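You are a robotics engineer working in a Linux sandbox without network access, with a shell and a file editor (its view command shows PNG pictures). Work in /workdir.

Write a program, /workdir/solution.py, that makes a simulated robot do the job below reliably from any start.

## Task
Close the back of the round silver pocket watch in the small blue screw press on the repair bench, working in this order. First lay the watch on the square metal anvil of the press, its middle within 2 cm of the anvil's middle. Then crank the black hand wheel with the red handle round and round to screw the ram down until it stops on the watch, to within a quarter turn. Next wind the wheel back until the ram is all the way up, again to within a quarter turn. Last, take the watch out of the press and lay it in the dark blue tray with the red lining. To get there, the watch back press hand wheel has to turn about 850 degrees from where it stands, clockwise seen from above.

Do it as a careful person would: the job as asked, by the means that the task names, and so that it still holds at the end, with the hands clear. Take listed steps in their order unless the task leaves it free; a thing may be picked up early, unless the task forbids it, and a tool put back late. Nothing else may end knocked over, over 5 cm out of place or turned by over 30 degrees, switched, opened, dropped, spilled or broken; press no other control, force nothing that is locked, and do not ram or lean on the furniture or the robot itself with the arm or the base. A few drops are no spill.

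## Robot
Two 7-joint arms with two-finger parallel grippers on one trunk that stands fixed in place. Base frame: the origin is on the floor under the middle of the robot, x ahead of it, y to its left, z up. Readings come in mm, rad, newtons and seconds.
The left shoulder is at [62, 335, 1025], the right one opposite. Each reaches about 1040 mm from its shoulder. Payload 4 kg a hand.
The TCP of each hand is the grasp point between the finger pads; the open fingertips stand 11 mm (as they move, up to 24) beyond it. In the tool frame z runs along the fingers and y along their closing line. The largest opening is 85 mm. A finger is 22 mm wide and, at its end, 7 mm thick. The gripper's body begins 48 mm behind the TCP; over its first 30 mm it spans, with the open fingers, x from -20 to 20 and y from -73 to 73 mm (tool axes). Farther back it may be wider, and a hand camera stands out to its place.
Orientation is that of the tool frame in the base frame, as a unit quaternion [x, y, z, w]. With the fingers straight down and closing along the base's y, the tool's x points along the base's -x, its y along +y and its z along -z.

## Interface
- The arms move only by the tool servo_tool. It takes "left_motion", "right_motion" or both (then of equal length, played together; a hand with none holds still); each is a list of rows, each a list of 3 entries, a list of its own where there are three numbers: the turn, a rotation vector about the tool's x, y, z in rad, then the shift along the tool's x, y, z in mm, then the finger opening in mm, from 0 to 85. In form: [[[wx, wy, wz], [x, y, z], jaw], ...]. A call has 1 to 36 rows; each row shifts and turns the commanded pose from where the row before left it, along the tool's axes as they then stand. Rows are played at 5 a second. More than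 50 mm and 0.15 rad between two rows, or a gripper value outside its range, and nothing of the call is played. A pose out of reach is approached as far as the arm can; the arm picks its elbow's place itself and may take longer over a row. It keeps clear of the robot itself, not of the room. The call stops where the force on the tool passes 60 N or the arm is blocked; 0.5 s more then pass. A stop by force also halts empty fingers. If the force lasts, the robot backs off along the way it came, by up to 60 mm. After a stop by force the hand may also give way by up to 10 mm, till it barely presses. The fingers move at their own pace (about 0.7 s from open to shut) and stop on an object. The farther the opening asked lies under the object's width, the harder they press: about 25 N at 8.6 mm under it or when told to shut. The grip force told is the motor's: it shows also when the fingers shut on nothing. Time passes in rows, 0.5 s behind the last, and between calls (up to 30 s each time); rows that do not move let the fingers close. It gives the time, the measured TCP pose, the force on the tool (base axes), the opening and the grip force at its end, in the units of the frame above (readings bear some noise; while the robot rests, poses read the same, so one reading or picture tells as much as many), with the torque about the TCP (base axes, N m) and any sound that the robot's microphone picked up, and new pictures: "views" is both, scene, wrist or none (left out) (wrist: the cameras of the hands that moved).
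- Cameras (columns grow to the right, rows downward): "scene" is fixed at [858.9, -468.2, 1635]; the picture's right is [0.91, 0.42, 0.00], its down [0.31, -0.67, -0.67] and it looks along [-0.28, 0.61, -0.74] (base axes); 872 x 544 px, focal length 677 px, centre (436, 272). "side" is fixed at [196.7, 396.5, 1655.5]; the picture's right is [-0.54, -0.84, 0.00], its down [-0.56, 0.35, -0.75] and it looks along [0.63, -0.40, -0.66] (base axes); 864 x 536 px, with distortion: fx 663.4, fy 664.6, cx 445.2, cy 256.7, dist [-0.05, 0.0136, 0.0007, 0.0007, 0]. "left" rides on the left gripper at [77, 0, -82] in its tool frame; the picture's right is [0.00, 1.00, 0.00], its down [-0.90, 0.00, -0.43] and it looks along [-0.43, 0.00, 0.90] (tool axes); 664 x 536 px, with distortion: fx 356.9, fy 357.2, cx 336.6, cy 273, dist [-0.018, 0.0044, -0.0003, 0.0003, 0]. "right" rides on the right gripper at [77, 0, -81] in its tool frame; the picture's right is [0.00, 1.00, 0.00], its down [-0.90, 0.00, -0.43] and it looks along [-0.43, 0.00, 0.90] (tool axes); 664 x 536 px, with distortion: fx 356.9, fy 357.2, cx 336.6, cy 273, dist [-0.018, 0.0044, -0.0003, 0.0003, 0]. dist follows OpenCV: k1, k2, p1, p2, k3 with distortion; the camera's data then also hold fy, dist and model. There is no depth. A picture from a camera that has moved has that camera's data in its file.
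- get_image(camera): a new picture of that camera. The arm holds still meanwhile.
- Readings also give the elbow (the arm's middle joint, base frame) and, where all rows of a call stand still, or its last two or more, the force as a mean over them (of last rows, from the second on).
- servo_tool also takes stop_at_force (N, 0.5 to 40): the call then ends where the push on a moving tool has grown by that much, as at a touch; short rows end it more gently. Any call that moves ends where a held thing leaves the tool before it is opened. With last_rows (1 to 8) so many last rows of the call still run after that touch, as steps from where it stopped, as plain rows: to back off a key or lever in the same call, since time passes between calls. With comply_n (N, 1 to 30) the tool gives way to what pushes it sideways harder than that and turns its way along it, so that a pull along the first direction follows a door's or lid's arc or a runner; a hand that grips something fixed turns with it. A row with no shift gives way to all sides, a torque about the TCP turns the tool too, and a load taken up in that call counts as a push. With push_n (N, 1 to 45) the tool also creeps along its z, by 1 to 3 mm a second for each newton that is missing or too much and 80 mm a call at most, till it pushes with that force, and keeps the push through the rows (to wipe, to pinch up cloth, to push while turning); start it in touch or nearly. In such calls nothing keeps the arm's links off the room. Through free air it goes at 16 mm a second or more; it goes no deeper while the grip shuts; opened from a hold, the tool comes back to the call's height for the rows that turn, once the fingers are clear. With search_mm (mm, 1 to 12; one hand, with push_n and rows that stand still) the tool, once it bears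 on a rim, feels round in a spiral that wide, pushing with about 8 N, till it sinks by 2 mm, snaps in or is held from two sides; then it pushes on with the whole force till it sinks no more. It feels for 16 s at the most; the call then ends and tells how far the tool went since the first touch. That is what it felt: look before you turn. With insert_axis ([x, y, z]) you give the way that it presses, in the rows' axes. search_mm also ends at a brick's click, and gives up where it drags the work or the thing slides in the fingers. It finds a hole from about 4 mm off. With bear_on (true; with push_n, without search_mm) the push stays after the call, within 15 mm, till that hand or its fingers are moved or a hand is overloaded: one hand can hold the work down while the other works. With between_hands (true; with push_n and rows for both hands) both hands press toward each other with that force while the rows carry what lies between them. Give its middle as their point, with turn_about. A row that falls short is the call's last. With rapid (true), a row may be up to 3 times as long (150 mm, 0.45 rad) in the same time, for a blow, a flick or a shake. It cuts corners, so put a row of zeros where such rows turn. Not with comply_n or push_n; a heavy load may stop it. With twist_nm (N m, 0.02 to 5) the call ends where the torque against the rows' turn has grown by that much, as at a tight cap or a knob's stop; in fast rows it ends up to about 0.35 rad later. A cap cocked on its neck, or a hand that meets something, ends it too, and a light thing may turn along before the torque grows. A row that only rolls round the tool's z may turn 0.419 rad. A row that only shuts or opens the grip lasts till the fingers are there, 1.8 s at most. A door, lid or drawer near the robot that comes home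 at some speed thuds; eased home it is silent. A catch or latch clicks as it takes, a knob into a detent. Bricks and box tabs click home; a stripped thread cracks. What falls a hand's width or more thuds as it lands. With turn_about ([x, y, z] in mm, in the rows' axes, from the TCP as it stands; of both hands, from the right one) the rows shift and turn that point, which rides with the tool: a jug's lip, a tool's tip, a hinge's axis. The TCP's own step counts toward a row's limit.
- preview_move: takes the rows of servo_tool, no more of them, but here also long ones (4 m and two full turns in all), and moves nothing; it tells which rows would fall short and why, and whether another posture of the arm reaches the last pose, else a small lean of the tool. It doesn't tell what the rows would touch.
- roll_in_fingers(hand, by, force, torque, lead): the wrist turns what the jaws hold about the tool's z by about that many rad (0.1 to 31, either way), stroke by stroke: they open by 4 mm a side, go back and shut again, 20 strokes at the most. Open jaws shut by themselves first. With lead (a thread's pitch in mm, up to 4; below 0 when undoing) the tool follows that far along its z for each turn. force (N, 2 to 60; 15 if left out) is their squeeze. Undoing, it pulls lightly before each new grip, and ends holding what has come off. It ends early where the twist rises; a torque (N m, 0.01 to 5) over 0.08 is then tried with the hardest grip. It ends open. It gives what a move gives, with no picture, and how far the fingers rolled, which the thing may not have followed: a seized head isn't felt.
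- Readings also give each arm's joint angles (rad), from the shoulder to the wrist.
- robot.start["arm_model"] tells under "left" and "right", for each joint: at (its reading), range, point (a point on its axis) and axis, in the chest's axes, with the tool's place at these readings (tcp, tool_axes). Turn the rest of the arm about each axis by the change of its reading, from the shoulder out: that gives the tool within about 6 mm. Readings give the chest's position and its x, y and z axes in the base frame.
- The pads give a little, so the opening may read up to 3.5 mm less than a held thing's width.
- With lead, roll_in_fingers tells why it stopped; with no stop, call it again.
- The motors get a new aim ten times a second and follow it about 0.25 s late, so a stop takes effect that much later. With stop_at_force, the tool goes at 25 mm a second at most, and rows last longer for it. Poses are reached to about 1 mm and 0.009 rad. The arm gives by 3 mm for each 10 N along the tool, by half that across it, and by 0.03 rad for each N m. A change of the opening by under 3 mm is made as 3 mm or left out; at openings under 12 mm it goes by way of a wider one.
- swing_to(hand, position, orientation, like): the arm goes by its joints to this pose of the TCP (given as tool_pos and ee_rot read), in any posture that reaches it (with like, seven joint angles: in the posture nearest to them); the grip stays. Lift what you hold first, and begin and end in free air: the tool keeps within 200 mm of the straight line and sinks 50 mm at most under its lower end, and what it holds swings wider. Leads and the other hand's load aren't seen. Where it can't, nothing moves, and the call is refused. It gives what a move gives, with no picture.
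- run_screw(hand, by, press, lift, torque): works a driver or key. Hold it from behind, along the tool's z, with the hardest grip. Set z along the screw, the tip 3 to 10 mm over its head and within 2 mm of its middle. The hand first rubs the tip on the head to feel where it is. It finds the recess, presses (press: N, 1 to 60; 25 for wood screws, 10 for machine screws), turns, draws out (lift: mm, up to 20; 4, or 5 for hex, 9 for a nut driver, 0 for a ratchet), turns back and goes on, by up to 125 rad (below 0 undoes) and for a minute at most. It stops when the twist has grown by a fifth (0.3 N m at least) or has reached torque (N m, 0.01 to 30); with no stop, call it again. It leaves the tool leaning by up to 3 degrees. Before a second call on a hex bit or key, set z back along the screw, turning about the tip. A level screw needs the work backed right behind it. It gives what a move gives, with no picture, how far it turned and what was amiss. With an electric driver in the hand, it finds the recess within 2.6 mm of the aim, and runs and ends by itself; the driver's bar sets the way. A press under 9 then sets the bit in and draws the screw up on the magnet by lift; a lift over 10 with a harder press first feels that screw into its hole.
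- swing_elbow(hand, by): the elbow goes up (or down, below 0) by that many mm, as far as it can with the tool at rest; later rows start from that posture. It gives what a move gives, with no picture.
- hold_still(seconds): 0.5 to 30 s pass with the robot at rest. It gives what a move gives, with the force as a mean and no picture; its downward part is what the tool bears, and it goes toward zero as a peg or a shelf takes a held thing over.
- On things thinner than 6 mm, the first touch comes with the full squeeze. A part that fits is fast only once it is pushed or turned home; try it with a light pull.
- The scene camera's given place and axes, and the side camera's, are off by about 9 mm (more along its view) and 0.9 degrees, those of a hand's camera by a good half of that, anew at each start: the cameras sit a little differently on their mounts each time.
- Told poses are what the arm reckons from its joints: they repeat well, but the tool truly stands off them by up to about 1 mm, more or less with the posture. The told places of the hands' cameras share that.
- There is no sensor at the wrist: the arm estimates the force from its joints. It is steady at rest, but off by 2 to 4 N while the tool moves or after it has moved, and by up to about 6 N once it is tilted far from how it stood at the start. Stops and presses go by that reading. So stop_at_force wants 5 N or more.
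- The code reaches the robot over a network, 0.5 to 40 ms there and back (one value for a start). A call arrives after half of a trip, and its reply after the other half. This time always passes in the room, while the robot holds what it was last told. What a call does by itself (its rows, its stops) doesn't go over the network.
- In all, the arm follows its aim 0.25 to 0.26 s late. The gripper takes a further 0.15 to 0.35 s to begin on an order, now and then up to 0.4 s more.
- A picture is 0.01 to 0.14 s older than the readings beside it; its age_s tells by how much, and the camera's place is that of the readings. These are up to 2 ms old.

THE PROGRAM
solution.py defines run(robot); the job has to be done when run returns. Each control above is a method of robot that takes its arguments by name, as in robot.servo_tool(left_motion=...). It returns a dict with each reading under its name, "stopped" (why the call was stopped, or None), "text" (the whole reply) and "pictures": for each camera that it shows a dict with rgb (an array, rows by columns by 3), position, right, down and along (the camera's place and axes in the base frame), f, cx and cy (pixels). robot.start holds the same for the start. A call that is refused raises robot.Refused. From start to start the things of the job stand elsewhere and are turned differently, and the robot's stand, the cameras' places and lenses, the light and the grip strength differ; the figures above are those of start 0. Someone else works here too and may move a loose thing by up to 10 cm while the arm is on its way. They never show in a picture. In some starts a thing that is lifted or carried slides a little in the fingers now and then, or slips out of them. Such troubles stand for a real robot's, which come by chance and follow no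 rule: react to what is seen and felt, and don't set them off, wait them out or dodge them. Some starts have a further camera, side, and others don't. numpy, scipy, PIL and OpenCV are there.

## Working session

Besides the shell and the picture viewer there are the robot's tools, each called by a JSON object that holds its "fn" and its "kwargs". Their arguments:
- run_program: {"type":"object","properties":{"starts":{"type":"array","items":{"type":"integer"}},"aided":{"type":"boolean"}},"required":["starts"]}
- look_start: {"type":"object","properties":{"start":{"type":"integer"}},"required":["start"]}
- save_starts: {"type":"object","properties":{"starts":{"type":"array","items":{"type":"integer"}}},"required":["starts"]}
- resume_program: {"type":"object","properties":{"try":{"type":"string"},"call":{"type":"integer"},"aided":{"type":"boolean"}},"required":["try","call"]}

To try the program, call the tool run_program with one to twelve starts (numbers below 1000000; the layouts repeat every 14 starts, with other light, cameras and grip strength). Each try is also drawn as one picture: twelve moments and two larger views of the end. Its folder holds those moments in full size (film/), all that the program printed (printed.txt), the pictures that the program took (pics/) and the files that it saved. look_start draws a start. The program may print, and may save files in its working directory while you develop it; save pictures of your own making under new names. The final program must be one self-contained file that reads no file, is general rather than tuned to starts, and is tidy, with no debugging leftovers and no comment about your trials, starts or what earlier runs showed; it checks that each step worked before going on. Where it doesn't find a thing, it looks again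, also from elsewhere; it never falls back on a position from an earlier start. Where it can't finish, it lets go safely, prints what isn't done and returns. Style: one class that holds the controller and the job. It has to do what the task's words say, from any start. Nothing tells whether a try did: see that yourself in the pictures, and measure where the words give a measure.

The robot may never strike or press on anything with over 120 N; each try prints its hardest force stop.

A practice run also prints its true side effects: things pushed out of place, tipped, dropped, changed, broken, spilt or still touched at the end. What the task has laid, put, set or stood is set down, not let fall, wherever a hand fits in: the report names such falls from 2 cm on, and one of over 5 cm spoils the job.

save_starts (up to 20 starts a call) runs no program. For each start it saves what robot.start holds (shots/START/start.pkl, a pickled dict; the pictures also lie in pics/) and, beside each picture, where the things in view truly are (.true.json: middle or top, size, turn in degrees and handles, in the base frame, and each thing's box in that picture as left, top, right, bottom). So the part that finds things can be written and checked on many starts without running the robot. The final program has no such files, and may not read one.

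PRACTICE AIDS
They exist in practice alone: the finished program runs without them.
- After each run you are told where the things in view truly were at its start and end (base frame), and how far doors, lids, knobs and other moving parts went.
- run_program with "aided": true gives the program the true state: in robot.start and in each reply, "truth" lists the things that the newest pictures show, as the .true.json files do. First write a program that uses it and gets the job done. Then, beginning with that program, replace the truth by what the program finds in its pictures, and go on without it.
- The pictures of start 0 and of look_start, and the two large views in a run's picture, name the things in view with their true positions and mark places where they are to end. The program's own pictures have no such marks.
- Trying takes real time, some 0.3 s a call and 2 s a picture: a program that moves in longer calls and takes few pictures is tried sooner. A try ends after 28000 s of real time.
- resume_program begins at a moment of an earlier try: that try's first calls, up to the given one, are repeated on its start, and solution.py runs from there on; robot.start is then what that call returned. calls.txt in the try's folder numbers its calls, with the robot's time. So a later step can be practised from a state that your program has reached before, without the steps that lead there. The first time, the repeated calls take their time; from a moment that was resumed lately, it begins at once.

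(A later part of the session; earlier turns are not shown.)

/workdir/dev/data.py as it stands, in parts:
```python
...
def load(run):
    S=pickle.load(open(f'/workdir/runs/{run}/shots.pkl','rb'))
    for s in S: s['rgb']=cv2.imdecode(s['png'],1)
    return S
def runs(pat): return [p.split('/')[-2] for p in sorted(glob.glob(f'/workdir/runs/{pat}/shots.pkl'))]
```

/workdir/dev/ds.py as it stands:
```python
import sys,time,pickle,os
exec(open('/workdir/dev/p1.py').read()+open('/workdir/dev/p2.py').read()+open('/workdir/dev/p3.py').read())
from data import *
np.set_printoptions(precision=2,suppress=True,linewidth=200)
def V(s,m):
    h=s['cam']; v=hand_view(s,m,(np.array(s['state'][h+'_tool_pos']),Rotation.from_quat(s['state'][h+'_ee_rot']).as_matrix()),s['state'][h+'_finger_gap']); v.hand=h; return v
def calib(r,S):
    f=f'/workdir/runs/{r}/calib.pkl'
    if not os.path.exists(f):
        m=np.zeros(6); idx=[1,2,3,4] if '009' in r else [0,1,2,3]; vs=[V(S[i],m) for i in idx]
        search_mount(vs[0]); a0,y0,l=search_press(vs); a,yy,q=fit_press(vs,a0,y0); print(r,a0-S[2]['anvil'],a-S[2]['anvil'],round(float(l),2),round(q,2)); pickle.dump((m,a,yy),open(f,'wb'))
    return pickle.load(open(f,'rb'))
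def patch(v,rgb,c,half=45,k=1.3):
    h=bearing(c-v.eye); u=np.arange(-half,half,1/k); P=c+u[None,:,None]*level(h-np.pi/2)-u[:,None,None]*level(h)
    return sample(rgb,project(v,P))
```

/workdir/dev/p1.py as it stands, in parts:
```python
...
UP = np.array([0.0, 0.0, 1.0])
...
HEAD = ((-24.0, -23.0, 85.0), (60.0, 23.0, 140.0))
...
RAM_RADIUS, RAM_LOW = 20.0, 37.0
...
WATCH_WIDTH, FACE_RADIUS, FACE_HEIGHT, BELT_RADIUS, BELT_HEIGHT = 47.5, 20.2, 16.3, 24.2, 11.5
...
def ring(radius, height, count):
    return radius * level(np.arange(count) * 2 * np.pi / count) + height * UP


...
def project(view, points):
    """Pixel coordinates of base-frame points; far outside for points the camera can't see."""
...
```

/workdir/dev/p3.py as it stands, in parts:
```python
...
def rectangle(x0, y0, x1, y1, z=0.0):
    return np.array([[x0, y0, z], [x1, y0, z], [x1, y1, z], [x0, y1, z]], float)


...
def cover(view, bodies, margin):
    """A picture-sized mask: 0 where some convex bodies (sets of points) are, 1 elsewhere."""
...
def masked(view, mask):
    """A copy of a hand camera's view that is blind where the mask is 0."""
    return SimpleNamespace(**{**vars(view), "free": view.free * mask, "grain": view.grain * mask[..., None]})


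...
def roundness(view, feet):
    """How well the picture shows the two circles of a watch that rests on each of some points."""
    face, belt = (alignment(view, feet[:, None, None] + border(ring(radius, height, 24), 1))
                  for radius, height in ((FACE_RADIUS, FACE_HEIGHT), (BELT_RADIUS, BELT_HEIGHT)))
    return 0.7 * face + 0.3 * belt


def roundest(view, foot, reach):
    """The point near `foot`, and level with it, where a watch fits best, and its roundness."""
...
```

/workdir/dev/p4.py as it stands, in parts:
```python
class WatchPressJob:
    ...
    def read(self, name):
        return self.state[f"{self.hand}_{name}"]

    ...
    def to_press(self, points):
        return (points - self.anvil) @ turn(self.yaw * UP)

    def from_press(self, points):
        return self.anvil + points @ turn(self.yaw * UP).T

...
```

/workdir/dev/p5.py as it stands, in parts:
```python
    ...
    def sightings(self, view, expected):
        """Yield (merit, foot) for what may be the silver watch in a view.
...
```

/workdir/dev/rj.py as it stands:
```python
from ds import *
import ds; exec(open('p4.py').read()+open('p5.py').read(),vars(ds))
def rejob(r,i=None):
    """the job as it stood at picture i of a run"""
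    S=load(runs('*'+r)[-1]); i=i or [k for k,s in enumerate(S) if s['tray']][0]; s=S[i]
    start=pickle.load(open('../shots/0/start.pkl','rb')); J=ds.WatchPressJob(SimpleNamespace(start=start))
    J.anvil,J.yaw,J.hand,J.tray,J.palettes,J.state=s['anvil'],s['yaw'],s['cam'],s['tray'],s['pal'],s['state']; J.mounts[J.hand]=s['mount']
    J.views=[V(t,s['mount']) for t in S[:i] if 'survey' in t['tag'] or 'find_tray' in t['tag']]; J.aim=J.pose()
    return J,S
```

{"fn": "run_program", "kwargs": {"starts": [115,120,126,127,128,129,130,131,132,133]}}

```text
start 115: the program ran to its end; ended at 252 s after 138 calls; force stops 0; side effects: none; picture: runs/019_start115/film.png
truly, at the start (base frame, mm): pocket watch middle [791.0, -68.0, 847.0], turned 50.0 degrees; watch press anvil top [921.0, -141.0, 869.0], turned -136.0 degrees; watch back press hand wheel middle [925.0, -145.0, 1031.0], turned to 180.0 degrees (shut 0.0, open 1300.0); finished repairs tray top [696.0, -182.0, 845.0], turned 76.0 degrees; pendant middle [360.0, -368.0, 848.0], turned 104.0 degrees; solder reel middle [497.0, -294.0, 853.0], turned 44.0 degrees; gift plaque middle [585.0, -83.0, 845.0], turned -136.0 degrees; gift plaque middle [506.0, -160.0, 845.0], turned -136.0 degrees; pendant middle [295.0, -431.0, 848.0], turned 44.0 degrees
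truly, at the end (base frame, mm): pocket watch middle [698.0, -186.0, 851.0], turned 62.0 degrees; watch press anvil top [921.0, -141.0, 869.0], turned -136.0 degrees; watch back press hand wheel middle [918.0, -138.0, 1031.0], turned to 0.5 degrees (shut 0.0, open 1300.0); finished repairs tray top [696.0, -182.0, 845.0], turned 76.0 degrees; engraving pen switch middle [759.0, -328.0, 1011.0], slid to -0.0 (shut 0.0, open 2.0); engraving pen middle [758.0, -329.0, 929.0], turned -136.0 degrees; solder reel middle [497.0, -294.0, 853.0], turned 44.0 degrees; gift plaque middle [506.0, -160.0, 845.0], turned -136.0 degrees; gift plaque middle [585.0, -83.0, 845.0], turned -136.0 degrees; finished repairs tray middle [696.0, -182.0, 851.0], turned 76.0 degrees; watch box middle [888.0, -407.0, 1306.0], turned -133.0 degrees; watch box lid middle [888.0, -407.0, 1331.0], turned to -0.0 degrees (shut 0.0, open 105.0); soldering iron middle [594.0, -586.0, 963.0], turned 44.0 degrees; soldering station switch middle [619.0, -476.0, 868.0], slid to -0.0 (shut 0.0, open 2.0); pendant middle [360.0, -368.0, 848.0], turned 104.0 degrees; watch box middle [964.0, -325.0, 1306.0], turned -135.0 degrees
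truly, parts that move: watch back press hand wheel turns from 0 (shut) to 1300 (open) degrees: 180 at the start, 0.5 to 1055.6 on the way, 0.5 at the end; engraving pen switch slides from 0 (shut) to 2 (open) mm: -0 at the start, -0 to -0 on the way, -0 at the end; watch box lid turns from 0 (shut) to 105 (open) degrees: -0 at the start, -0 to -0 on the way, -0 at the end; soldering station switch slides from 0 (shut) to 2 (open) mm: -0 at the start, -0 to -0 on the way, -0 at the end; watch box lid turns from 0 (shut) to 105 (open) degrees: -0 at the start, -0 to -0 on the way, -0 at the end; watch box lid turns from 0 (shut) to 105 (open) degrees: -0 at the start, -0 to -0 on the way, -0 at the end; anklet bells drawer slides from 0 (shut) to 115 (open) mm: 0 at the start, 0 to 0 on the way, 0 at the end; jump rings drawer slides from 0 (shut) to 115 (open) mm: 0 at the start, 0 to 0 on the way, 0 at the end
Done: lay the watch on the anvil
The ram stopped after 875 degrees clockwise.
Done: screw the ram down onto the watch
The ram reached its top after 1055 degrees back.
Done: wind the ram all the way up
Done: lay the watch in the tray
cpu 13

start 120: the program ran to its end; ended at 230 s after 128 calls; force stops 0; side effects: none; picture: runs/019_start120/film.png
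truly, at the start (base frame, mm): pocket watch middle [781.0, -155.0, 852.0], turned 119.0 degrees; watch press anvil top [933.0, -269.0, 874.0], turned -142.0 degrees; watch back press hand wheel middle [936.0, -273.0, 1036.0], turned to 180.0 degrees (shut 0.0, open 1300.0); finished repairs tray top [656.0, -311.0, 850.0], turned -15.0 degrees; pendant middle [350.0, -433.0, 853.0], turned 98.0 degrees; solder reel middle [497.0, -377.0, 858.0], turned 38.0 degrees; gift plaque middle [521.0, -245.0, 850.0], turned -142.0 degrees; pendant middle [279.0, -488.0, 853.0], turned 38.0 degrees
truly, at the end (base frame, mm): pocket watch middle [657.0, -310.0, 856.0], turned 93.0 degrees; watch press anvil top [933.0, -269.0, 874.0], turned -142.0 degrees; watch back press hand wheel middle [930.0, -264.0, 1036.0], turned to 0.8 degrees (shut 0.0, open 1300.0); finished repairs tray top [656.0, -311.0, 850.0], turned -15.0 degrees; engraving pen switch middle [751.0, -436.0, 1016.0], slid to -0.0 (shut 0.0, open 2.0); engraving pen middle [750.0, -437.0, 934.0], turned -142.0 degrees; solder reel middle [497.0, -377.0, 858.0], turned 38.0 degrees; gift plaque middle [521.0, -245.0, 850.0], turned -142.0 degrees; finished repairs tray middle [656.0, -311.0, 856.0], turned -15.0 degrees; watch box middle [871.0, -529.0, 1311.0], turned -140.0 degrees; gift plaque middle [607.0, -177.0, 850.0], turned -142.0 degrees; watch box lid middle [871.0, -529.0, 1336.0], turned to -0.0 degrees (shut 0.0, open 105.0); soldering iron middle [559.0, -676.0, 968.0], turned 38.0 degrees; watch box middle [955.0, -456.0, 1311.0], turned -142.0 degrees; soldering station switch middle [596.0, -568.0, 873.0], slid to -0.0 (shut 0.0, open 2.0); watch box lid middle [955.0, -456.0, 1336.0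], turned to -0.0 degrees (shut 0.0, open 105.0)
truly, parts that move: watch back press hand wheel turns from 0 (shut) to 1300 (open) degrees: 180 at the start, 0.1 to 1054.9 on the way, 0.8 at the end; engraving pen switch slides from 0 (shut) to 2 (open) mm: -0 at the start, -0 to -0 on the way, -0 at the end; soldering station switch slides from 0 (shut) to 2 (open) mm: -0 at the start, -0 to -0 on the way, -0 at the end; watch box lid turns from 0 (shut) to 105 (open) degrees: -0 at the start, -0 to -0 on the way, -0 at the end; watch box lid turns from 0 (shut) to 105 (open) degrees: -0 at the start, -0 to -0 on the way, -0 at the end; watch box lid turns from 0 (shut) to 105 (open) degrees: -0 at the start, -0 to -0 on the way, -0 at the end; watch back press ram slides from 0 (shut) to 36 (open) mm: 5 at the start, 0 to 29.3 on the way, 0 at the end; demagnetiser key slides from 0 (shut) to 2 (open) mm: -0 at the start, -0 to -0 on the way, -0 at the end
Done: lay the watch on the anvil
The ram stopped after 876 degrees clockwise.
Done: screw the ram down onto the watch
The ram reached its top after 1054 degrees back.
Done: wind the ram all the way up
Done: lay the watch in the tray
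cpu 13

start 126: the program ran to its end; ended at 240 s after 130 calls; force stops 0; side effects: none; picture: runs/019_start126/film.png
truly, at the start (base frame, mm): pocket watch middle [894.0, 74.0, 866.0], turned -129.0 degrees; watch press anvil top [955.0, -45.0, 888.0], turned -129.0 degrees; watch back press hand wheel middle [960.0, -48.0, 1050.0], turned to 180.0 degrees (shut 0.0, open 1300.0); finished repairs tray top [754.0, -121.0, 864.0], turned 55.0 degrees; pendant middle [425.0, -337.0, 867.0], turned 111.0 degrees; gift plaque middle [600.0, -157.0, 864.0], turned -129.0 degrees; pendant middle [369.0, -407.0, 867.0], turned 51.0 degrees; solder reel middle [608.0, -292.0, 872.0], turned 51.0 degrees
truly, at the end (base frame, mm): pocket watch middle [754.0, -123.0, 870.0], turned -136.0 degrees; watch press anvil top [955.0, -45.0, 888.0], turned -129.0 degrees; watch back press hand wheel middle [951.0, -41.0, 1050.0], turned to 0.5 degrees (shut 0.0, open 1300.0); finished repairs tray top [754.0, -121.0, 864.0], turned 55.0 degrees; engraving pen switch middle [816.0, -249.0, 1030.0], slid to -0.0 (shut 0.0, open 2.0); gift plaque middle [600.0, -157.0, 864.0], turned -129.0 degrees; solder reel middle [608.0, -292.0, 872.0], turned 51.0 degrees; engraving pen middle [815.0, -251.0, 948.0], turned -129.0 degrees; gift plaque middle [669.0, -71.0, 864.0], turned -129.0 degrees; pendant middle [425.0, -337.0, 867.0], turned 111.0 degrees; finished repairs tray middle [754.0, -121.0, 870.0], turned 55.0 degrees; soldering iron middle [684.0, -526.0, 982.0], turned 51.0 degrees; soldering station switch middle [695.0, -413.0, 887.0], slid to -0.0 (shut 0.0, open 2.0)
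truly, parts that move: watch back press hand wheel turns from 0 (shut) to 1300 (open) degrees: 180 at the start, -0 to 1055.2 on the way, 0.5 at the end; engraving pen switch slides from 0 (shut) to 2 (open) mm: -0 at the start, -0 to -0 on the way, -0 at the end; soldering station switch slides from 0 (shut) to 2 (open) mm: -0 at the start, -0 to -0 on the way, -0 at the end; watch box lid turns from 0 (shut) to 105 (open) degrees: -0 at the start, -0 to -0 on the way, -0 at the end; watch back press ram slides from 0 (shut) to 36 (open) mm: 5 at the start, 0 to 29.3 on the way, 0 at the end; demagnetiser key slides from 0 (shut) to 2 (open) mm: -0 at the start, -0 to -0 on the way, -0 at the end; cell tester probe arm turns from -2 (shut) to 95 (open) degrees: 95 at the start, 95 to 95 on the way, 95 at the end; repair bench first drawer slides from 0 (shut) to 340 (open) mm: 0 at the start, 0 to 0 on the way, 0 at the end
Done: lay the watch on the anvil
The ram stopped after 876 degrees clockwise.
Done: screw the ram down onto the watch
The ram reached its top after 1055 degrees back.
Done: wind the ram all the way up
Done: lay the watch in the tray
cpu 13

start 127: the program ran to its end; ended at 225 s after 124 calls; force stops 0; side effects: none; picture: runs/019_start127/film.png
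truly, at the start (base frame, mm): pocket watch middle [753.0, 387.0, 862.0], turned -91.0 degrees; watch press anvil top [842.0, 469.0, 884.0], turned -92.0 degrees; watch back press hand wheel middle [847.0, 469.0, 1046.0], turned to 180.0 degrees (shut 0.0, open 1300.0); finished repairs tray top [759.0, 69.0, 860.0], turned -92.0 degrees; gift plaque middle [586.0, 12.0, 860.0], turned -92.0 degrees; pendant middle [593.0, -83.0, 863.0], turned 148.0 degrees; gift plaque middle [590.0, 122.0, 860.0], turned -92.0 degrees; pendant middle [590.0, -173.0, 863.0], turned 88.0 degrees; solder reel middle [673.0, -91.0, 868.0], turned 88.0 degrees; pocket watch middle [610.0, 431.0, 862.0], turned -87.0 degrees; pocket watch middle [607.0, 332.0, 862.0], turned -87.0 degrees; locket middle [577.0, -263.0, 863.0], turned 68.0 degrees; finished repairs tray middle [759.0, 69.0, 866.0], turned -92.0 degrees
truly, at the end (base frame, mm): pocket watch middle [752.0, 67.0, 866.0], turned -113.0 degrees; watch press anvil top [842.0, 469.0, 884.0], turned -92.0 degrees; watch back press hand wheel middle [836.0, 469.0, 1046.0], turned to 0.0 degrees (shut 0.0, open 1300.0); finished repairs tray top [759.0, 69.0, 860.0], turned -92.0 degrees; pocket watch middle [610.0, 431.0, 862.0], turned -87.0 degrees; pocket watch middle [607.0, 332.0, 862.0], turned -87.0 degrees; rinsing bowl middle [593.0, -373.0, 881.0], turned 88.0 degrees; locket middle [577.0, -263.0, 863.0], turned 68.0 degrees; watch back press ram middle [842.0, 469.0, 957.0], slid to 0.0 (shut 0.0, open 36.0); engraving pen switch middle [853.0, 222.0, 1026.0], slid to -0.0 (shut 0.0, open 2.0); pendant middle [590.0, -173.0, 863.0], turned 88.0 degrees; engraving pen middle [853.0, 220.0, 944.0], turned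 -92.0 degrees; tongs middle [526.0, -587.0, 871.0], turned 93.0 degrees
truly, parts that move: watch back press hand wheel turns from 0 (shut) to 1300 (open) degrees: 180 at the start, 0 to 1057 on the way, 0 at the end; watch back press ram slides from 0 (shut) to 36 (open) mm: 5 at the start, 0 to 29.3 on the way, 0 at the end; engraving pen switch slides from 0 (shut) to 2 (open) mm: -0 at the start, -0 to -0 on the way, -0 at the end; watch box lid turns from 0 (shut) to 105 (open) degrees: -0 at the start, -0 to -0 on the way, -0 at the end; watch box lid turns from 0 (shut) to 105 (open) degrees: -0 at the start, -0 to -0 on the way, -0 at the end; cell tester probe arm turns from -2 (shut) to 95 (open) degrees: 95 at the start, 95 to 95 on the way, 95 at the end; demagnetiser key slides from 0 (shut) to 2 (open) mm: -0 at the start, -0 to -0 on the way, -0 at the end; repair bench second upper drawer slides from 0 (shut) to 340 (open) mm: 0 at the start, 0 to 0 on the way, 0 at the end
Done: lay the watch on the anvil
The ram stopped after 876 degrees clockwise.
Done: screw the ram down onto the watch
The ram reached its top after 1053 degrees back.
Done: wind the ram all the way up
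Done: lay the watch in the tray
cpu 13

start 128: the program ran to its end; ended at 233 s after 127 calls; force stops 0; side effects: none; picture: runs/019_start128/film.png
truly, at the start (base frame, mm): pocket watch middle [721.0, -233.0, 865.0], turned -163.0 degrees; watch press anvil top [810.0, -323.0, 887.0], turned -131.0 degrees; watch back press hand wheel middle [814.0, -327.0, 1049.0], turned to 180.0 degrees (shut 0.0, open 1300.0); finished repairs tray top [652.0, -372.0, 863.0], turned 130.0 degrees; pocket watch middle [670.0, -134.0, 865.0], turned -126.0 degrees; gift plaque middle [451.0, -367.0, 863.0], turned -131.0 degrees; gift plaque middle [524.0, -285.0, 863.0], turned -131.0 degrees; pocket watch middle [736.0, -59.0, 865.0], turned -126.0 degrees; solder reel middle [452.0, -502.0, 871.0], turned 49.0 degrees; torch cell middle [774.0, 14.0, 884.0], turned -131.0 degrees; engraving pen switch middle [662.0, -521.0, 1029.0], slid to -0.0 (shut 0.0, open 2.0)
truly, at the end (base frame, mm): pocket watch middle [651.0, -369.0, 869.0], turned -173.0 degrees; watch press anvil top [810.0, -323.0, 887.0], turned -131.0 degrees; watch back press hand wheel middle [806.0, -320.0, 1049.0], turned to 1.2 degrees (shut 0.0, open 1300.0); finished repairs tray top [652.0, -372.0, 863.0], turned 130.0 degrees; engraving pen switch middle [662.0, -521.0, 1029.0], slid to -0.0 (shut 0.0, open 2.0); engraving pen middle [660.0, -523.0, 947.0], turned -131.0 degrees; watch box middle [797.0, -591.0, 1324.0], turned -129.0 degrees; watch box middle [865.0, -503.0, 1324.0], turned -131.0 degrees; watch box lid middle [796.0, -591.0, 1349.0], turned to -0.0 degrees (shut 0.0, open 105.0); watch back press ram middle [810.0, -323.0, 959.0], slid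 to 0.0 (shut 0.0, open 36.0); watch box lid middle [865.0, -503.0, 1349.0], turned to -0.0 degrees (shut 0.0, open 105.0); gift plaque middle [524.0, -285.0, 863.0], turned -131.0 degrees; finished repairs tray middle [652.0, -372.0, 869.0], turned 130.0 degrees; gift plaque middle [451.0, -367.0, 863.0], turned -131.0 degrees; watch box middle [935.0, -422.0, 1324.0], turned -133.0 degrees; solder reel middle [452.0, -502.0, 871.0], turned 49.0 degrees
truly, parts that move: watch back press hand wheel turns from 0 (shut) to 1300 (open) degrees: 180 at the start, 0.8 to 1054.9 on the way, 1.2 at the end; engraving pen switch slides from 0 (shut) to 2 (open) mm: -0 at the start, -0 to -0 on the way, -0 at the end; watch back press ram slides from 0 (shut) to 36 (open) mm: 5 at the start, 0 to 29.3 on the way, 0 at the end; watch box lid turns from 0 (shut) to 105 (open) degrees: -0 at the start, -0 to -0 on the way, -0 at the end; watch box lid turns from 0 (shut) to 105 (open) degrees: -0 at the start, -0 to -0 on the way, -0 at the end; watch box lid turns from 0 (shut) to 105 (open) degrees: -0 at the start, -0 to -0 on the way, -0 at the end; demagnetiser key slides from 0 (shut) to 2 (open) mm: -0 at the start, -0 to -0 on the way, -0 at the end; cell tester probe arm turns from -2 (shut) to 95 (open) degrees: 95 at the start, 95 to 95 on the way, 95 at the end
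Done: lay the watch on the anvil
The ram stopped after 876 degrees clockwise.
Done: screw the ram down onto the watch
The ram reached its top after 1054 degrees back.
Done: wind the ram all the way up
Done: lay the watch in the tray
cpu 13

start 129: the program ran to its end; ended at 253 s after 133 calls; force stops 0; side effects: none; picture: runs/019_start129/film.png
truly, at the start (base frame, mm): pocket watch middle [791.0, -67.0, 852.0], turned 50.0 degrees; watch press anvil top [922.0, -141.0, 873.0], turned -136.0 degrees; watch back press hand wheel middle [925.0, -145.0, 1036.0], turned to 180.0 degrees (shut 0.0, open 1300.0); finished repairs tray top [696.0, -182.0, 849.0], turned 76.0 degrees; pendant middle [360.0, -368.0, 852.0], turned 104.0 degrees; solder reel middle [497.0, -294.0, 858.0], turned 44.0 degrees; pendant middle [296.0, -430.0, 852.0], turned 44.0 degrees; gift plaque middle [506.0, -159.0, 849.0], turned -136.0 degrees; locket middle [224.0, -486.0, 852.0], turned 24.0 degrees; soldering iron middle [594.0, -586.0, 967.0], turned 44.0 degrees; soldering iron lead middle [527.0, -574.0, 917.0]; gift plaque middle [585.0, -82.0, 849.0], turned -136.0 degrees; engraving pen switch middle [759.0, -327.0, 1015.0], slid to -0.0 (shut 0.0, open 2.0)
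truly, at the end (base frame, mm): pocket watch middle [696.0, -183.0, 856.0], turned 61.0 degrees; watch press anvil top [922.0, -141.0, 873.0], turned -136.0 degrees; watch back press hand wheel middle [918.0, -137.0, 1036.0], turned to 0.0 degrees (shut 0.0, open 1300.0); finished repairs tray top [696.0, -182.0, 849.0], turned 76.0 degrees; engraving pen switch middle [759.0, -327.0, 1015.0], slid to -0.0 (shut 0.0, open 2.0); engraving pen middle [758.0, -329.0, 933.0], turned -136.0 degrees; solder reel middle [497.0, -294.0, 858.0], turned 44.0 degrees; gift plaque middle [506.0, -159.0, 849.0], turned -136.0 degrees; gift plaque middle [585.0, -82.0, 849.0], turned -136.0 degrees; finished repairs tray middle [696.0, -182.0, 855.0], turned 76.0 degrees; watch box middle [888.0, -407.0, 1310.0], turned -133.0 degrees; watch box lid middle [888.0, -407.0, 1336.0], turned to -0.0 degrees (shut 0.0, open 105.0); watch box middle [964.0, -325.0, 1310.0], turned -135.0 degrees
truly, parts that move: watch back press hand wheel turns from 0 (shut) to 1300 (open) degrees: 180 at the start, -0 to 1055.7 on the way, 0 at the end; engraving pen switch slides from 0 (shut) to 2 (open) mm: -0 at the start, -0 to -0 on the way, -0 at the end; soldering station switch slides from 0 (shut) to 2 (open) mm: -0 at the start, -0 to -0 on the way, -0 at the end; anklet bells drawer slides from 0 (shut) to 115 (open) mm: 0 at the start, 0 to 0 on the way, 0 at the end; watch box lid turns from 0 (shut) to 105 (open) degrees: -0 at the start, -0 to -0 on the way, -0 at the end; watch box lid turns from 0 (shut) to 105 (open) degrees: -0 at the start, -0 to -0 on the way, -0 at the end; watch box lid turns from 0 (shut) to 105 (open) degrees: -0 at the start, -0 to -0 on the way, -0 at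 the end; watch back press ram slides from 0 (shut) to 36 (open) mm: 5 at the start, 0 to 29.3 on the way, 0 at the end
Done: lay the watch on the anvil
The ram stopped after 875 degrees clockwise.
Done: screw the ram down onto the watch
The ram reached its top after 1056 degrees back.
Done: wind the ram all the way up
Done: lay the watch in the tray
cpu 13

start 130: the program ran to its end; ended at 231 s after 125 calls; force stops 0; side effects: none; picture: runs/019_start130/film.png
truly, at the start (base frame, mm): pocket watch middle [832.0, 322.0, 863.0], turned 139.0 degrees; watch press anvil top [855.0, 455.0, 884.0], turned -96.0 degrees; watch back press hand wheel middle [860.0, 454.0, 1047.0], turned to 180.0 degrees (shut 0.0, open 1300.0); finished repairs tray top [750.0, 98.0, 860.0], turned -2.0 degrees; pendant middle [569.0, -78.0, 863.0], turned 144.0 degrees; gift plaque middle [570.0, 37.0, 860.0], turned -96.0 degrees; pendant middle [559.0, -168.0, 863.0], turned 84.0 degrees; solder reel middle [650.0, -72.0, 869.0], turned 84.0 degrees; gift plaque middle [582.0, 146.0, 860.0], turned -96.0 degrees; locket middle [540.0, -257.0, 863.0], turned 64.0 degrees; pocket watch middle [613.0, 354.0, 863.0], turned -91.0 degrees
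truly, at the end (base frame, mm): pocket watch middle [750.0, 96.0, 867.0], turned 123.0 degrees; watch press anvil top [855.0, 455.0, 884.0], turned -96.0 degrees; watch back press hand wheel middle [849.0, 456.0, 1047.0], turned to 0.0 degrees (shut 0.0, open 1300.0); finished repairs tray top [750.0, 98.0, 860.0], turned -2.0 degrees; pocket watch middle [613.0, 354.0, 863.0], turned -91.0 degrees; rinsing bowl middle [549.0, -368.0, 881.0], turned 84.0 degrees; pocket watch middle [623.0, 454.0, 863.0], turned -91.0 degrees; locket middle [540.0, -257.0, 863.0], turned 64.0 degrees; engraving pen switch middle [849.0, 208.0, 1026.0], slid to -0.0 (shut 0.0, open 2.0); watch back press ram middle [855.0, 455.0, 957.0], slid to 0.0 (shut 0.0, open 36.0); tongs middle [467.0, -576.0, 871.0], turned 89.0 degrees; pendant middle [559.0, -168.0, 863.0], turned 84.0 degrees; engraving pen middle [849.0, 206.0, 944.0], turned -96.0 degrees; gift plaque middle [582.0, 146.0, 860.0], turned -96.0 degrees
truly, parts that move: watch back press hand wheel turns from 0 (shut) to 1300 (open) degrees: 180 at the start, -0 to 1057 on the way, 0 at the end; watch back press ram slides from 0 (shut) to 36 (open) mm: 5 at the start, 0 to 29.3 on the way, 0 at the end; engraving pen switch slides from 0 (shut) to 2 (open) mm: -0 at the start, -0 to -0 on the way, -0 at the end; cell tester probe arm turns from -2 (shut) to 95 (open) degrees: 95 at the start, 95 to 95 on the way, 95 at the end; demagnetiser key slides from 0 (shut) to 2 (open) mm: -0 at the start, -0 to -0 on the way, -0 at the end; soldering station switch slides from 0 (shut) to 2 (open) mm: -0 at the start, -0 to -0 on the way, -0 at the end; cell charger go key slides from 0 (shut) to 2 (open) mm: -0 at the start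, -0 to -0 on the way, -0 at the end; watch box lid turns from 0 (shut) to 105 (open) degrees: -0 at the start, -0 to -0 on the way, -0 at the end
Done: lay the watch on the anvil
The ram stopped after 871 degrees clockwise.
Done: screw the ram down onto the watch
The ram reached its top after 1053 degrees back.
Done: wind the ram all the way up
Done: lay the watch in the tray
cpu 12

start 131: the program ran to its end; ended at 218 s after 123 calls; force stops 0; side effects: none; picture: runs/019_start131/film.png
truly, at the start (base frame, mm): pocket watch middle [779.0, -143.0, 856.0], turned 59.0 degrees; watch press anvil top [833.0, 96.0, 878.0], turned -88.0 degrees; watch back press hand wheel middle [839.0, 96.0, 1040.0], turned to 180.0 degrees (shut 0.0, open 1300.0); finished repairs tray top [723.0, -302.0, 854.0], turned 92.0 degrees; gift plaque middle [608.0, -250.0, 854.0], turned -88.0 degrees; pocket watch middle [605.0, 60.0, 856.0], turned -83.0 degrees; gift plaque middle [613.0, -360.0, 854.0], turned -88.0 degrees; torch cell middle [573.0, 315.0, 875.0], turned -88.0 degrees; pocket watch middle [609.0, -40.0, 856.0], turned -83.0 degrees; torch cell middle [571.0, 365.0, 875.0], turned -88.0 degrees
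truly, at the end (base frame, mm): pocket watch middle [726.0, -300.0, 860.0], turned 39.0 degrees; watch press anvil top [833.0, 96.0, 878.0], turned -88.0 degrees; watch back press hand wheel middle [828.0, 96.0, 1040.0], turned to 0.3 degrees (shut 0.0, open 1300.0); finished repairs tray top [723.0, -302.0, 854.0], turned 92.0 degrees; torch cell middle [573.0, 315.0, 875.0], turned -88.0 degrees; pocket watch middle [605.0, 60.0, 856.0], turned -83.0 degrees; cell tester probe arm middle [766.0, 373.0, 981.0], turned to 95.0 degrees (shut -2.0, open 95.0); torch cell middle [571.0, 365.0, 875.0], turned -88.0 degrees; watch back press ram middle [833.0, 96.0, 951.0], slid to 0.0 (shut 0.0, open 36.0); gift plaque middle [613.0, -360.0, 854.0], turned -88.0 degrees; torch cell middle [569.0, 415.0, 875.0], turned -88.0 degrees; gift plaque middle [608.0, -250.0, 854.0], turned -88.0 degrees; pocket watch middle [609.0, -40.0, 856.0], turned -83.0 degrees; cell tester middle [706.0, 371.0, 889.0], turned -88.0 degrees; pendant middle [628.0, -474.0, 857.0], turned 152.0 degrees
truly, parts that move: watch back press hand wheel turns from 0 (shut) to 1300 (open) degrees: 180 at the start, 0 to 1055.4 on the way, 0.3 at the end; cell tester probe arm turns from -2 (shut) to 95 (open) degrees: 95 at the start, 95 to 95 on the way, 95 at the end; watch back press ram slides from 0 (shut) to 36 (open) mm: 5 at the start, 0 to 29.3 on the way, 0 at the end; demagnetiser key slides from 0 (shut) to 2 (open) mm: -0 at the start, -0 to -0 on the way, -0 at the end; bulb tester key slides from 0 (shut) to 2 (open) mm: -0 at the start, -0 to -0 on the way, -0 at the end; engraving pen switch slides from 0 (shut) to 2 (open) mm: -0 at the start, -0 to -0 on the way, -0 at the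 end; soldering station switch slides from 0 (shut) to 2 (open) mm: -0 at the start, -0 to -0 on the way, -0 at the end; repair bench second upper drawer slides from 0 (shut) to 340 (open) mm: 0 at the start, 0 to 0 on the way, 0 at the end
Done: lay the watch on the anvil
The ram stopped after 875 degrees clockwise.
Done: screw the ram down onto the watch
The ram reached its top after 1055 degrees back.
Done: wind the ram all the way up
Done: lay the watch in the tray
cpu 13

start 132: the program ran to its end; ended at 223 s after 128 calls; force stops 0; side effects: none; picture: runs/019_start132/film.png
truly, at the start (base frame, mm): pocket watch middle [781.0, 33.0, 859.0], turned 169.0 degrees; watch press anvil top [869.0, 106.0, 881.0], turned -85.0 degrees; watch back press hand wheel middle [874.0, 107.0, 1043.0], turned to 180.0 degrees (shut 0.0, open 1300.0); finished repairs tray top [771.0, -109.0, 857.0], turned 146.0 degrees; torch cell middle [598.0, 312.0, 878.0], turned -85.0 degrees; torch cell middle [593.0, 361.0, 878.0], turned -85.0 degrees; gift plaque middle [653.0, -165.0, 857.0], turned -85.0 degrees; pocket watch middle [634.0, 144.0, 859.0], turned -80.0 degrees
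truly, at the end (base frame, mm): pocket watch middle [778.0, -109.0, 863.0], turned -170.0 degrees; watch press anvil top [869.0, 106.0, 881.0], turned -85.0 degrees; watch back press hand wheel middle [863.0, 106.0, 1043.0], turned to 3.3 degrees (shut 0.0, open 1300.0); finished repairs tray top [771.0, -109.0, 857.0], turned 146.0 degrees; torch cell middle [598.0, 312.0, 878.0], turned -85.0 degrees; cell tester probe arm middle [787.0, 380.0, 984.0], turned to 95.0 degrees (shut -2.0, open 95.0); torch cell middle [593.0, 361.0, 878.0], turned -85.0 degrees; pocket watch middle [634.0, 144.0, 859.0], turned -80.0 degrees; torch cell middle [589.0, 411.0, 878.0], turned -85.0 degrees; pocket watch middle [643.0, 45.0, 859.0], turned -80.0 degrees; cell tester middle [728.0, 374.0, 892.0], turned -85.0 degrees; watch back press ram middle [869.0, 106.0, 954.0], slid to 0.1 (shut 0.0, open 36.0); light bulb middle [579.0, 541.0, 913.0], turned 95.0 degrees; gift plaque middle [664.0, -275.0, 857.0], turned -85.0 degrees
truly, parts that move: watch back press hand wheel turns from 0 (shut) to 1300 (open) degrees: 180 at the start, 0.2 to 1055.8 on the way, 3.3 at the end; cell tester probe arm turns from -2 (shut) to 95 (open) degrees: 95 at the start, 95 to 95 on the way, 95 at the end; watch back press ram slides from 0 (shut) to 36 (open) mm: 5 at the start, 0 to 29.3 on the way, 0.1 at the end; demagnetiser key slides from 0 (shut) to 2 (open) mm: -0 at the start, -0 to -0 on the way, -0 at the end; bulb tester key slides from 0 (shut) to 2 (open) mm: -0 at the start, -0 to -0 on the way, -0 at the end; engraving pen switch slides from 0 (shut) to 2 (open) mm: -0 at the start, -0 to -0 on the way, -0 at the end; repair bench second upper drawer slides from 0 (shut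) to 340 (open) mm: 0 at the start, 0 to 0 on the way, 0 at the end; cell charger go key slides from 0 (shut) to 2 (open) mm: -0 at the start, -0 to -0 on the way, -0 at the end
Done: lay the watch on the anvil
The ram stopped after 876 degrees clockwise.
Done: screw the ram down onto the watch
The ram reached its top after 1052 degrees back.
Done: wind the ram all the way up
Done: lay the watch in the tray
cpu 12

start 133: the program ran to its end; ended at 232 s after 128 calls; force stops 0; side effects: none; picture: runs/019_start133/film.png
truly, at the start (base frame, mm): pocket watch middle [769.0, 342.0, 865.0], turned -131.0 degrees; watch press anvil top [831.0, 434.0, 886.0], turned -95.0 degrees; watch back press hand wheel middle [836.0, 434.0, 1049.0], turned to 180.0 degrees (shut 0.0, open 1300.0); finished repairs tray top [667.0, 160.0, 862.0], turned 88.0 degrees; gift plaque middle [552.0, 14.0, 862.0], turned -95.0 degrees; pendant middle [551.0, -103.0, 865.0], turned 145.0 degrees; gift plaque middle [562.0, 123.0, 862.0], turned -95.0 degrees; solder reel middle [632.0, -94.0, 871.0], turned 85.0 degrees; pendant middle [543.0, -192.0, 865.0], turned 85.0 degrees; pocket watch middle [591.0, 331.0, 865.0], turned -90.0 degrees; finished repairs tray middle [667.0, 160.0, 868.0], turned 88.0 degrees; locket middle [525.0, -281.0, 865.0], turned 65.0 degrees; pocket watch middle [600.0, 431.0, 865.0], turned -90.0 degrees; engraving pen switch middle [829.0, 187.0, 1028.0], slid to -0.0 (shut 0.0, open 2.0)
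truly, at the end (base frame, mm): pocket watch middle [666.0, 164.0, 869.0], turned -142.0 degrees; watch press anvil top [831.0, 434.0, 886.0], turned -95.0 degrees; watch back press hand wheel middle [826.0, 435.0, 1049.0], turned to 0.0 degrees (shut 0.0, open 1300.0); finished repairs tray top [667.0, 160.0, 862.0], turned 88.0 degrees; pocket watch middle [600.0, 431.0, 865.0], turned -90.0 degrees; pocket watch middle [591.0, 331.0, 865.0], turned -90.0 degrees; rinsing bowl middle [535.0, -393.0, 884.0], turned 85.0 degrees; locket middle [525.0, -281.0, 865.0], turned 65.0 degrees; watch back press ram middle [831.0, 434.0, 959.0], slid to 0.0 (shut 0.0, open 36.0); engraving pen switch middle [829.0, 187.0, 1028.0], slid to -0.0 (shut 0.0, open 2.0); pendant middle [543.0, -192.0, 865.0], turned 85.0 degrees; tongs middle [456.0, -602.0, 873.0], turned 90.0 degrees; engraving pen middle [828.0, 185.0, 946.0], turned -95.0 degrees; finished repairs tray middle [667.0, 160.0, 868.0], turned 88.0 degrees; pendant middle [551.0, -103.0, 865.0], turned 145.0 degrees; torch cell middle [603.0, 686.0, 883.0], turned -95.0 degrees
truly, parts that move: watch back press hand wheel turns from 0 (shut) to 1300 (open) degrees: 180 at the start, -0 to 1054.7 on the way, 0 at the end; engraving pen switch slides from 0 (shut) to 2 (open) mm: -0 at the start, -0 to -0 on the way, -0 at the end; watch back press ram slides from 0 (shut) to 36 (open) mm: 5 at the start, 0 to 29.3 on the way, 0 at the end; watch box lid turns from 0 (shut) to 105 (open) degrees: -0 at the start, -0 to -0 on the way, -0 at the end; watch box lid turns from 0 (shut) to 105 (open) degrees: -0 at the start, -0 to -0 on the way, -0 at the end; cell tester probe arm turns from -2 (shut) to 95 (open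) degrees: 95 at the start, 95 to 95 on the way, 95 at the end; demagnetiser key slides from 0 (shut) to 2 (open) mm: -0 at the start, -0 to -0 on the way, -0 at the end; repair bench second upper drawer slides from 0 (shut) to 340 (open) mm: 0 at the start, 0 to 0 on the way, 0 at the end
Done: lay the watch on the anvil
The ram stopped after 877 degrees clockwise.
Done: screw the ram down onto the watch
The ram reached its top after 1054 degrees back.
Done: wind the ram all the way up
Done: lay the watch in the tray
cpu 12
```

```bash
cd /workdir/dev; cat > scan.py <<'E'
import sys,glob,re,collections,numpy as np
for f in sorted(glob.glob(f'../runs/{sys.argv[1]}*/log.txt')):
    L=open(f).read().split('\n'); M=[l for l in L if re.match(r'\d',l)]
    stops=collections.Counter(l.split()[1].split('/')[-1] for l in M if 'STOP' in l)
    q=np.array([eval(re.search(r' q (\[.*?\])',l)[1]) for l in M]); ez=min(int(re.search(r'ez (\d+)',l)[1]) for l in M)
    extra=collections.Counter(re.sub(r'[\d.]+','',re.split(r'ez \d+ ',l)[1].strip())[:45] for l in M if 'STOP' not in l and re.split(r'ez \d+ ',l)[1].strip())
    print(f.split('/')[2][4:],'plans',sum('plan_carry' in l for l in L),'rounds',sum('pic' in l and 'look_round/overlook' in l for l in L),dict(stops),'q4min',q[:,3].min(),'ez',ez,'slide',[round(float(l.split()[-1])) for l in L if '-> slide_in' in l],dict(extra) or '')
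E
python scan.py 019; python scan.py 016 | cut -c1-170
```

```text
start115 plans 2 rounds 1 {'set_down': 2, 'crank': 6} q4min 0.8 ez 1086 slide [-3] 
start120 plans 2 rounds 0 {'crank': 6, 'set_down': 1} q4min 1.0 ez 1156 slide [-3] 
start126 plans 2 rounds 0 {'crank': 6, 'set_down': 1} q4min 0.3 ez 1093 slide [-2] 
start127 plans 2 rounds 0 {'crank': 4, 'set_down': 1} q4min 1.3 ez 1288 slide [-2] 
start128 plans 2 rounds 0 {'crank': 6, 'set_down': 1} q4min 1.3 ez 1290 slide [-2] 
start129 plans 2 rounds 0 {'crank': 6} q4min 0.9 ez 1091 slide [-4] 
start130 plans 2 rounds 0 {'crank': 3, 'set_down': 1} q4min 1.3 ez 1287 slide [-3] 
start131 plans 2 rounds 0 {'set_down': 1, 'crank': 6} q4min 0.8 ez 1203 slide [1] 
start132 plans 2 rounds 0 {'crank': 6, 'set_down': 1} q4min 1.1 ez 1220 slide [-4] 
start133 plans 2 rounds 1 {'set_down': 2, 'crank': 4} q4min 1.4 ez 1300 slide [-3] 
start115 plans 1 rounds 0 {'set_down': 1, 'crank': 3} q4min 0.0 ez 1121 slide [-4] {'right hand out of reach, approached as far as': 5}
start116 plans 2 rounds 0 {'crank': 6} q4min 1.1 ez 1234 slide [-3] 
start117 plans 2 rounds 0 {'set_down': 1, 'crank': 6} q4min 0.8 ez 1205 slide [-3] 
start118 plans 2 rounds 0 {'crank': 6, 'set_down': 1} q4min 0.9 ez 1191 slide [-3] 
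start119 plans 2 rounds 0 {'set_down': 2, 'crank': 4} q4min 1.4 ez 1294 slide [-3] 
start120 plans 1 rounds 0 {'crank': 3} q4min 0.0 ez 1122 slide [-3] {'right hand out of reach, approached as far as': 5}
start121 plans 2 rounds 1 {'crank': 9} q4min 0.5 ez 1198 slide [-3] 
start122 plans 2 rounds 0 {'set_down': 1, 'crank': 6} q4min 1.2 ez 1243 slide [-3] 
start123 plans 2 rounds 1 {'set_down': 1, 'crank': 6} q4min 1.0 ez 1195 slide [-2] 
start124 plans 2 rounds 0 {'crank': 7, 'set_down': 1} q4min 0.3 ez 1145 slide [-3] 
start125 plans 2 rounds 4 {'crank': 6} q4min 0.3 ez 1163 slide [-2] 
start126 plans 3 rounds 1 {'set_down': 2, 'crank': 8} q4min 0.1 ez 1096 slide [-2] 
```

```bash
cd /workdir/dev; grep -v "pic " ../runs/019_start130/log.txt | tr '\n' '~' | sed 's/~   -> handle_angle/ A/g' | tr '~' '\n' | grep "/crank " | ./sh_ 120 | sed -n '7,13p;19,30p'; echo; grep -n -E "plan_carry|see_watch|see_tray" ../runs/016_start126/log.txt | ./sh_ 110
```

```text
100.1 screw_down/crank l [896, 445, 1082] F [4, 2, -1] g 17.1 21.1 A 344
104.8 screw_down/crank l [815, 424, 1082] F [6, -4, -1] g 17.7 19.2 A 230
107.5 screw_down/crank l [802, 440, 1082] F [0, -4, -1] g 17.1 19.1 STOP r11 touch
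114.0 screw_down/crank l [803, 440, 1081] F [0, -4, -1] g 17.7 19.8 STOP r5 touch
120.1 screw_down/crank l [803, 440, 1082] F [-5, -25, -1] g 17.7 20.2 A 202 A 202
130.5 wind_up/crank l [823, 421, 1082] F [-8, 0, -2] g 17.1 18.7 A 236
135.1 wind_up/crank l [900, 452, 1082] F [-7, -4, -1] g 16.8 16.6 A 353
162.2 wind_up/crank l [893, 434, 1082] F [-4, -6, -1] g 16.8 19.9 A 328
166.4 wind_up/crank l [858, 495, 1081] F [6, -3, 0] g 17.1 18.6 A 85
170.8 wind_up/crank l [804, 458, 1081] F [3, 16, -1] g 17.1 19.1 A 175
181.8 wind_up/crank l [800, 456, 1081] F [-3, -1, -1] g 17.7 20.9 STOP r5 touch
187.9 wind_up/crank l [801, 457, 1082] F [-13, 19, 0] g 17.1 21.4 A 175

18: -> see_tray (middle=([ 755.9, -120.2, 863.4]), yaw=0.93)
19: -> see_watch (foot=([893.3, 74.5, 859.4]), bow=5.62)
20: -> plan_carry ('right', [35, 45])
24: -> see_watch (foot=([894.4, 73.6, 859.4]), bow=5.62)
27: -> see_watch (foot=([894.5, 73. , 859.4]), bow=5.60)
40: -> see_watch (foot=([935.9, -45. , 887.4]), bow=None)
41: -> plan_carry ('right', [45, 45])
45: -> see_watch (foot=([934.4, -45.2, 887.4]), bow=None)
48: -> see_watch (foot=([950.1, -43.2, 887.4]), bow=None)
52: -> see_watch (foot=([949.9, -43. , 887.4]), bow=None)
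165: -> see_watch (foot=([949.9, -43.2, 887.4]), bow=None)
166: -> plan_carry ('right', [45, 30])
170: -> see_watch (foot=([950.4, -43. , 887.4]), bow=None)
173: -> see_watch (foot=([949.6, -43.5, 887.4]), bow=None)
179: -> see_tray (middle=([ 755.9, -120.2, 863.4]), yaw=0.93)
182: -> see_tray (middle=([ 755.9, -120.2, 863.4]), yaw=0.93)
188: -> see_watch (foot=([ 757.8, -120. , 863.4]), bow=5.49)
190: -> see_tray None
196: -> see_tray (middle=([ 755.9, -120.2, 863.4]), yaw=0.93)
```

```bash
cd /workdir/dev; sed -n '38,52p' ../runs/016_start126/log.txt | grep pic | cut -c1-60; cat > t18.py <<'E'
from rj import *
J,S=rejob('016_start126'); ims=[]
idx=[i for i,s in enumerate(S) if 'load_press' in s['tag'] and 'unload' not in s['tag']][-4:]
for i in idx:
    s=S[i]; v=V(s,s['mount']); c=project(v,J.anvil+10*UP).astype(int); k=3
    im=cv2.resize(s['rgb'][max(c[1]-60,0):c[1]+70,c[0]-70:c[0]+70],None,fx=k,fy=k,interpolation=cv2.INTER_CUBIC)
    for sc,f in J.sightings(v,None):
        print(i,sc,J.to_press(f),roundness(v,np.array([[950,-43,J.anvil[2]]])))
        for p in project(v,f+ring(FACE_RADIUS,FACE_HEIGHT,24)): cv2.circle(im,tuple(((p+.5-[c[0]-70,max(c[1]-60,0)])*k).astype(int)),1,(0,255,0),-1)
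    ims.append(im)
cv2.imwrite('a.png',np.hstack(ims)[...,::-1])
E
python t18.py
```

```text
   pic 7 right load_press/find_watch/look_round 
60.5 load_press/carry/pick  r [816, -59, 921] F [-2, 1, -3] 
   pic 8 right load_press/carry/pick 
62.0 load_press/carry/pick  r [865, -53, 916] F [-3, 1, -2] 
   pic 9 right load_press/carry/pick 
63.5 load_press/carry/pick  r [816, -59, 920] F [-4, 0, -3] 
   pic 10 right load_press/find_watch/look_round 
7 0.4190424588113655 [-14.27 -12.99   0.  ] [0.55]
8 0.4494782702653382 [-15.28 -14.12   0.  ] [0.63]
9 0.5291551648050764 [-4.22 -2.73  0.  ] [0.51]
10 0.480185318264596 [-4.57 -2.69  0.  ] [0.52]
```

View /workdir/dev/a.png

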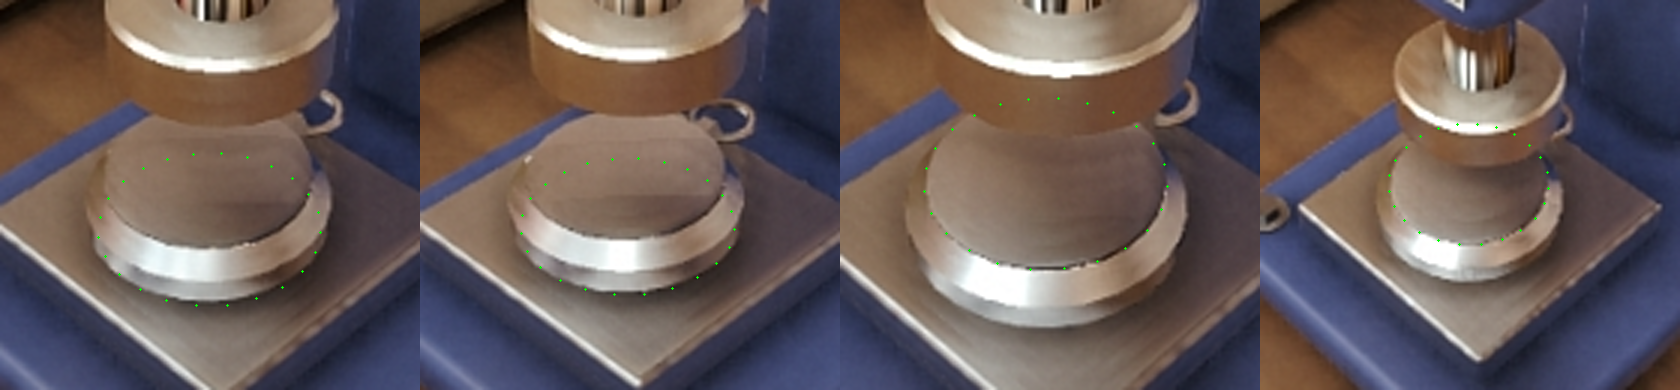

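```bash
cd /workdir/dev; cat > t19.py <<'E'
from rj import *
from multiprocessing import Pool
cv2.setNumThreads(1)
def one(r):
    J,S=rejob(r); out=[]
    tags=[s['tag'] for s in S]
    a=[i for i,t in enumerate(tags) if 'slide_in' in t]; b=[i for i,t in enumerate(tags) if t=='unload_press/carry/pick']
    if len(a)!=1 or not b: return []
    for i,s in enumerate(S):
        if i<3 or 'crank' in s['tag']: continue
        v=V(s,J.mounts[J.hand]); d=np.linalg.norm(v.eye-J.anvil)
        ram=J.anvil+np.vstack([ring(RAM_RADIUS,z,12) for z in (RAM_LOW,HEAD[1][2])]); v=masked(v,cover(v,[ram],2)); inner=31
        top=masked(v,1-cover(v,[J.from_press(rectangle(-inner,-inner,inner,inner))],0))
        f0,s0=roundest(top,J.anvil,inner); f1,w=roundest(v,J.anvil,inner); s1=roundness(top,f1[None])[0]
        out.append([r,i,a[0]<i<=b[-1],d,f0,s0,f1,s1,w])
    ref=[o for o in out if o[1]==b[-1]][0][4]
    for o in out: o[4]=np.linalg.norm(o[4]-ref); o[6]=np.linalg.norm(o[6]-ref)
    return out
R=sum(Pool(4).map(one,runs('01[12689]*')),[]); pickle.dump(R,open('t19.pkl','wb'))
occ=[o for o in R if o[2]]; emp=[o for o in R if not o[2]]; th=lambda o:0.2+o[3]/3000
print(len(occ),len(emp))
for name,f,s in(('old',4,5),('new',6,7)):
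    print(name,'off>3',[(o[0][4:],o[1],round(o[f])) for o in occ if o[f]>3],'occ margin',np.sort([o[s]-th(o) for o in occ])[:5],'empty',np.sort([o[s]-th(o) for o in emp])[-5:])
print('wide',np.sort([o[8] for o in occ])[:5],np.sort([o[8] for o in emp])[-5:])
E
time python t19.py
```

```text
multiprocessing.pool.RemoteTraceback: 
"""
Traceback (most recent call last):
  File "/workdir/dev/t19.py", line 5, in one
    J,S=rejob(r); out=[]
        ~~~~~^^^
  File "/workdir/dev/rj.py", line 5, in rejob
    S=load(runs('*'+r)[-1]); i=i or [k for k,s in enumerate(S) if s['tray']][0]; s=S[i]
                                    ~~~~~~~~~~~~~~~~~~~~~~~~~~~~~~~~~~~~~~~~^^^
IndexError: list index out of range
"""

The above exception was the direct cause of the following exception:

Traceback (most recent call last):
  File "/workdir/dev/t19.py", line 19, in <module>
    R=sum(Pool(4).map(one,runs('01[12689]*')),[]); pickle.dump(R,open('t19.pkl','wb'))
          ~~~~~~~~~~~^^^^^^^^^^^^^^^^^^^^^^^^
IndexError: list index out of range

real	0m48.774s
user	1m22.046s
sys	0m9.290s
```

```bash
cd /workdir/dev; python - <<'E'
s=open('t19.py').read()
s=s.replace("    J,S=rejob(r); out=[]\n","    S=load(r); out=[]\n").replace("    for i,s in enumerate(S):\n        if i<3","    J,S=rejob(r)\n    for i,s in enumerate(S):\n        if i<3")
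open('t19.py','w').write(s)
E
time python t19.py
```

```text
184 303
old off>3 [('start108', 61, 9), ('start108', 66, 9), ('start108', 74, 3), ('start126', 7, 14), ('start126', 8, 15)] occ margin [0.11 0.11 0.11 0.12 0.12] empty [-0.13 -0.12  0.14  0.24  0.24]
new off>3 [('start108', 61, 9), ('start108', 66, 9), ('start108', 74, 3)] occ margin [0.11 0.11 0.11 0.11 0.12] empty [-0.19 -0.18  0.14  0.24  0.24]
wide [0.39 0.42 0.42 0.43 0.43] [0.35 0.35 0.48 0.51 0.52]
real	0m52.211s
user	1m34.785s
sys	0m4.607s
```

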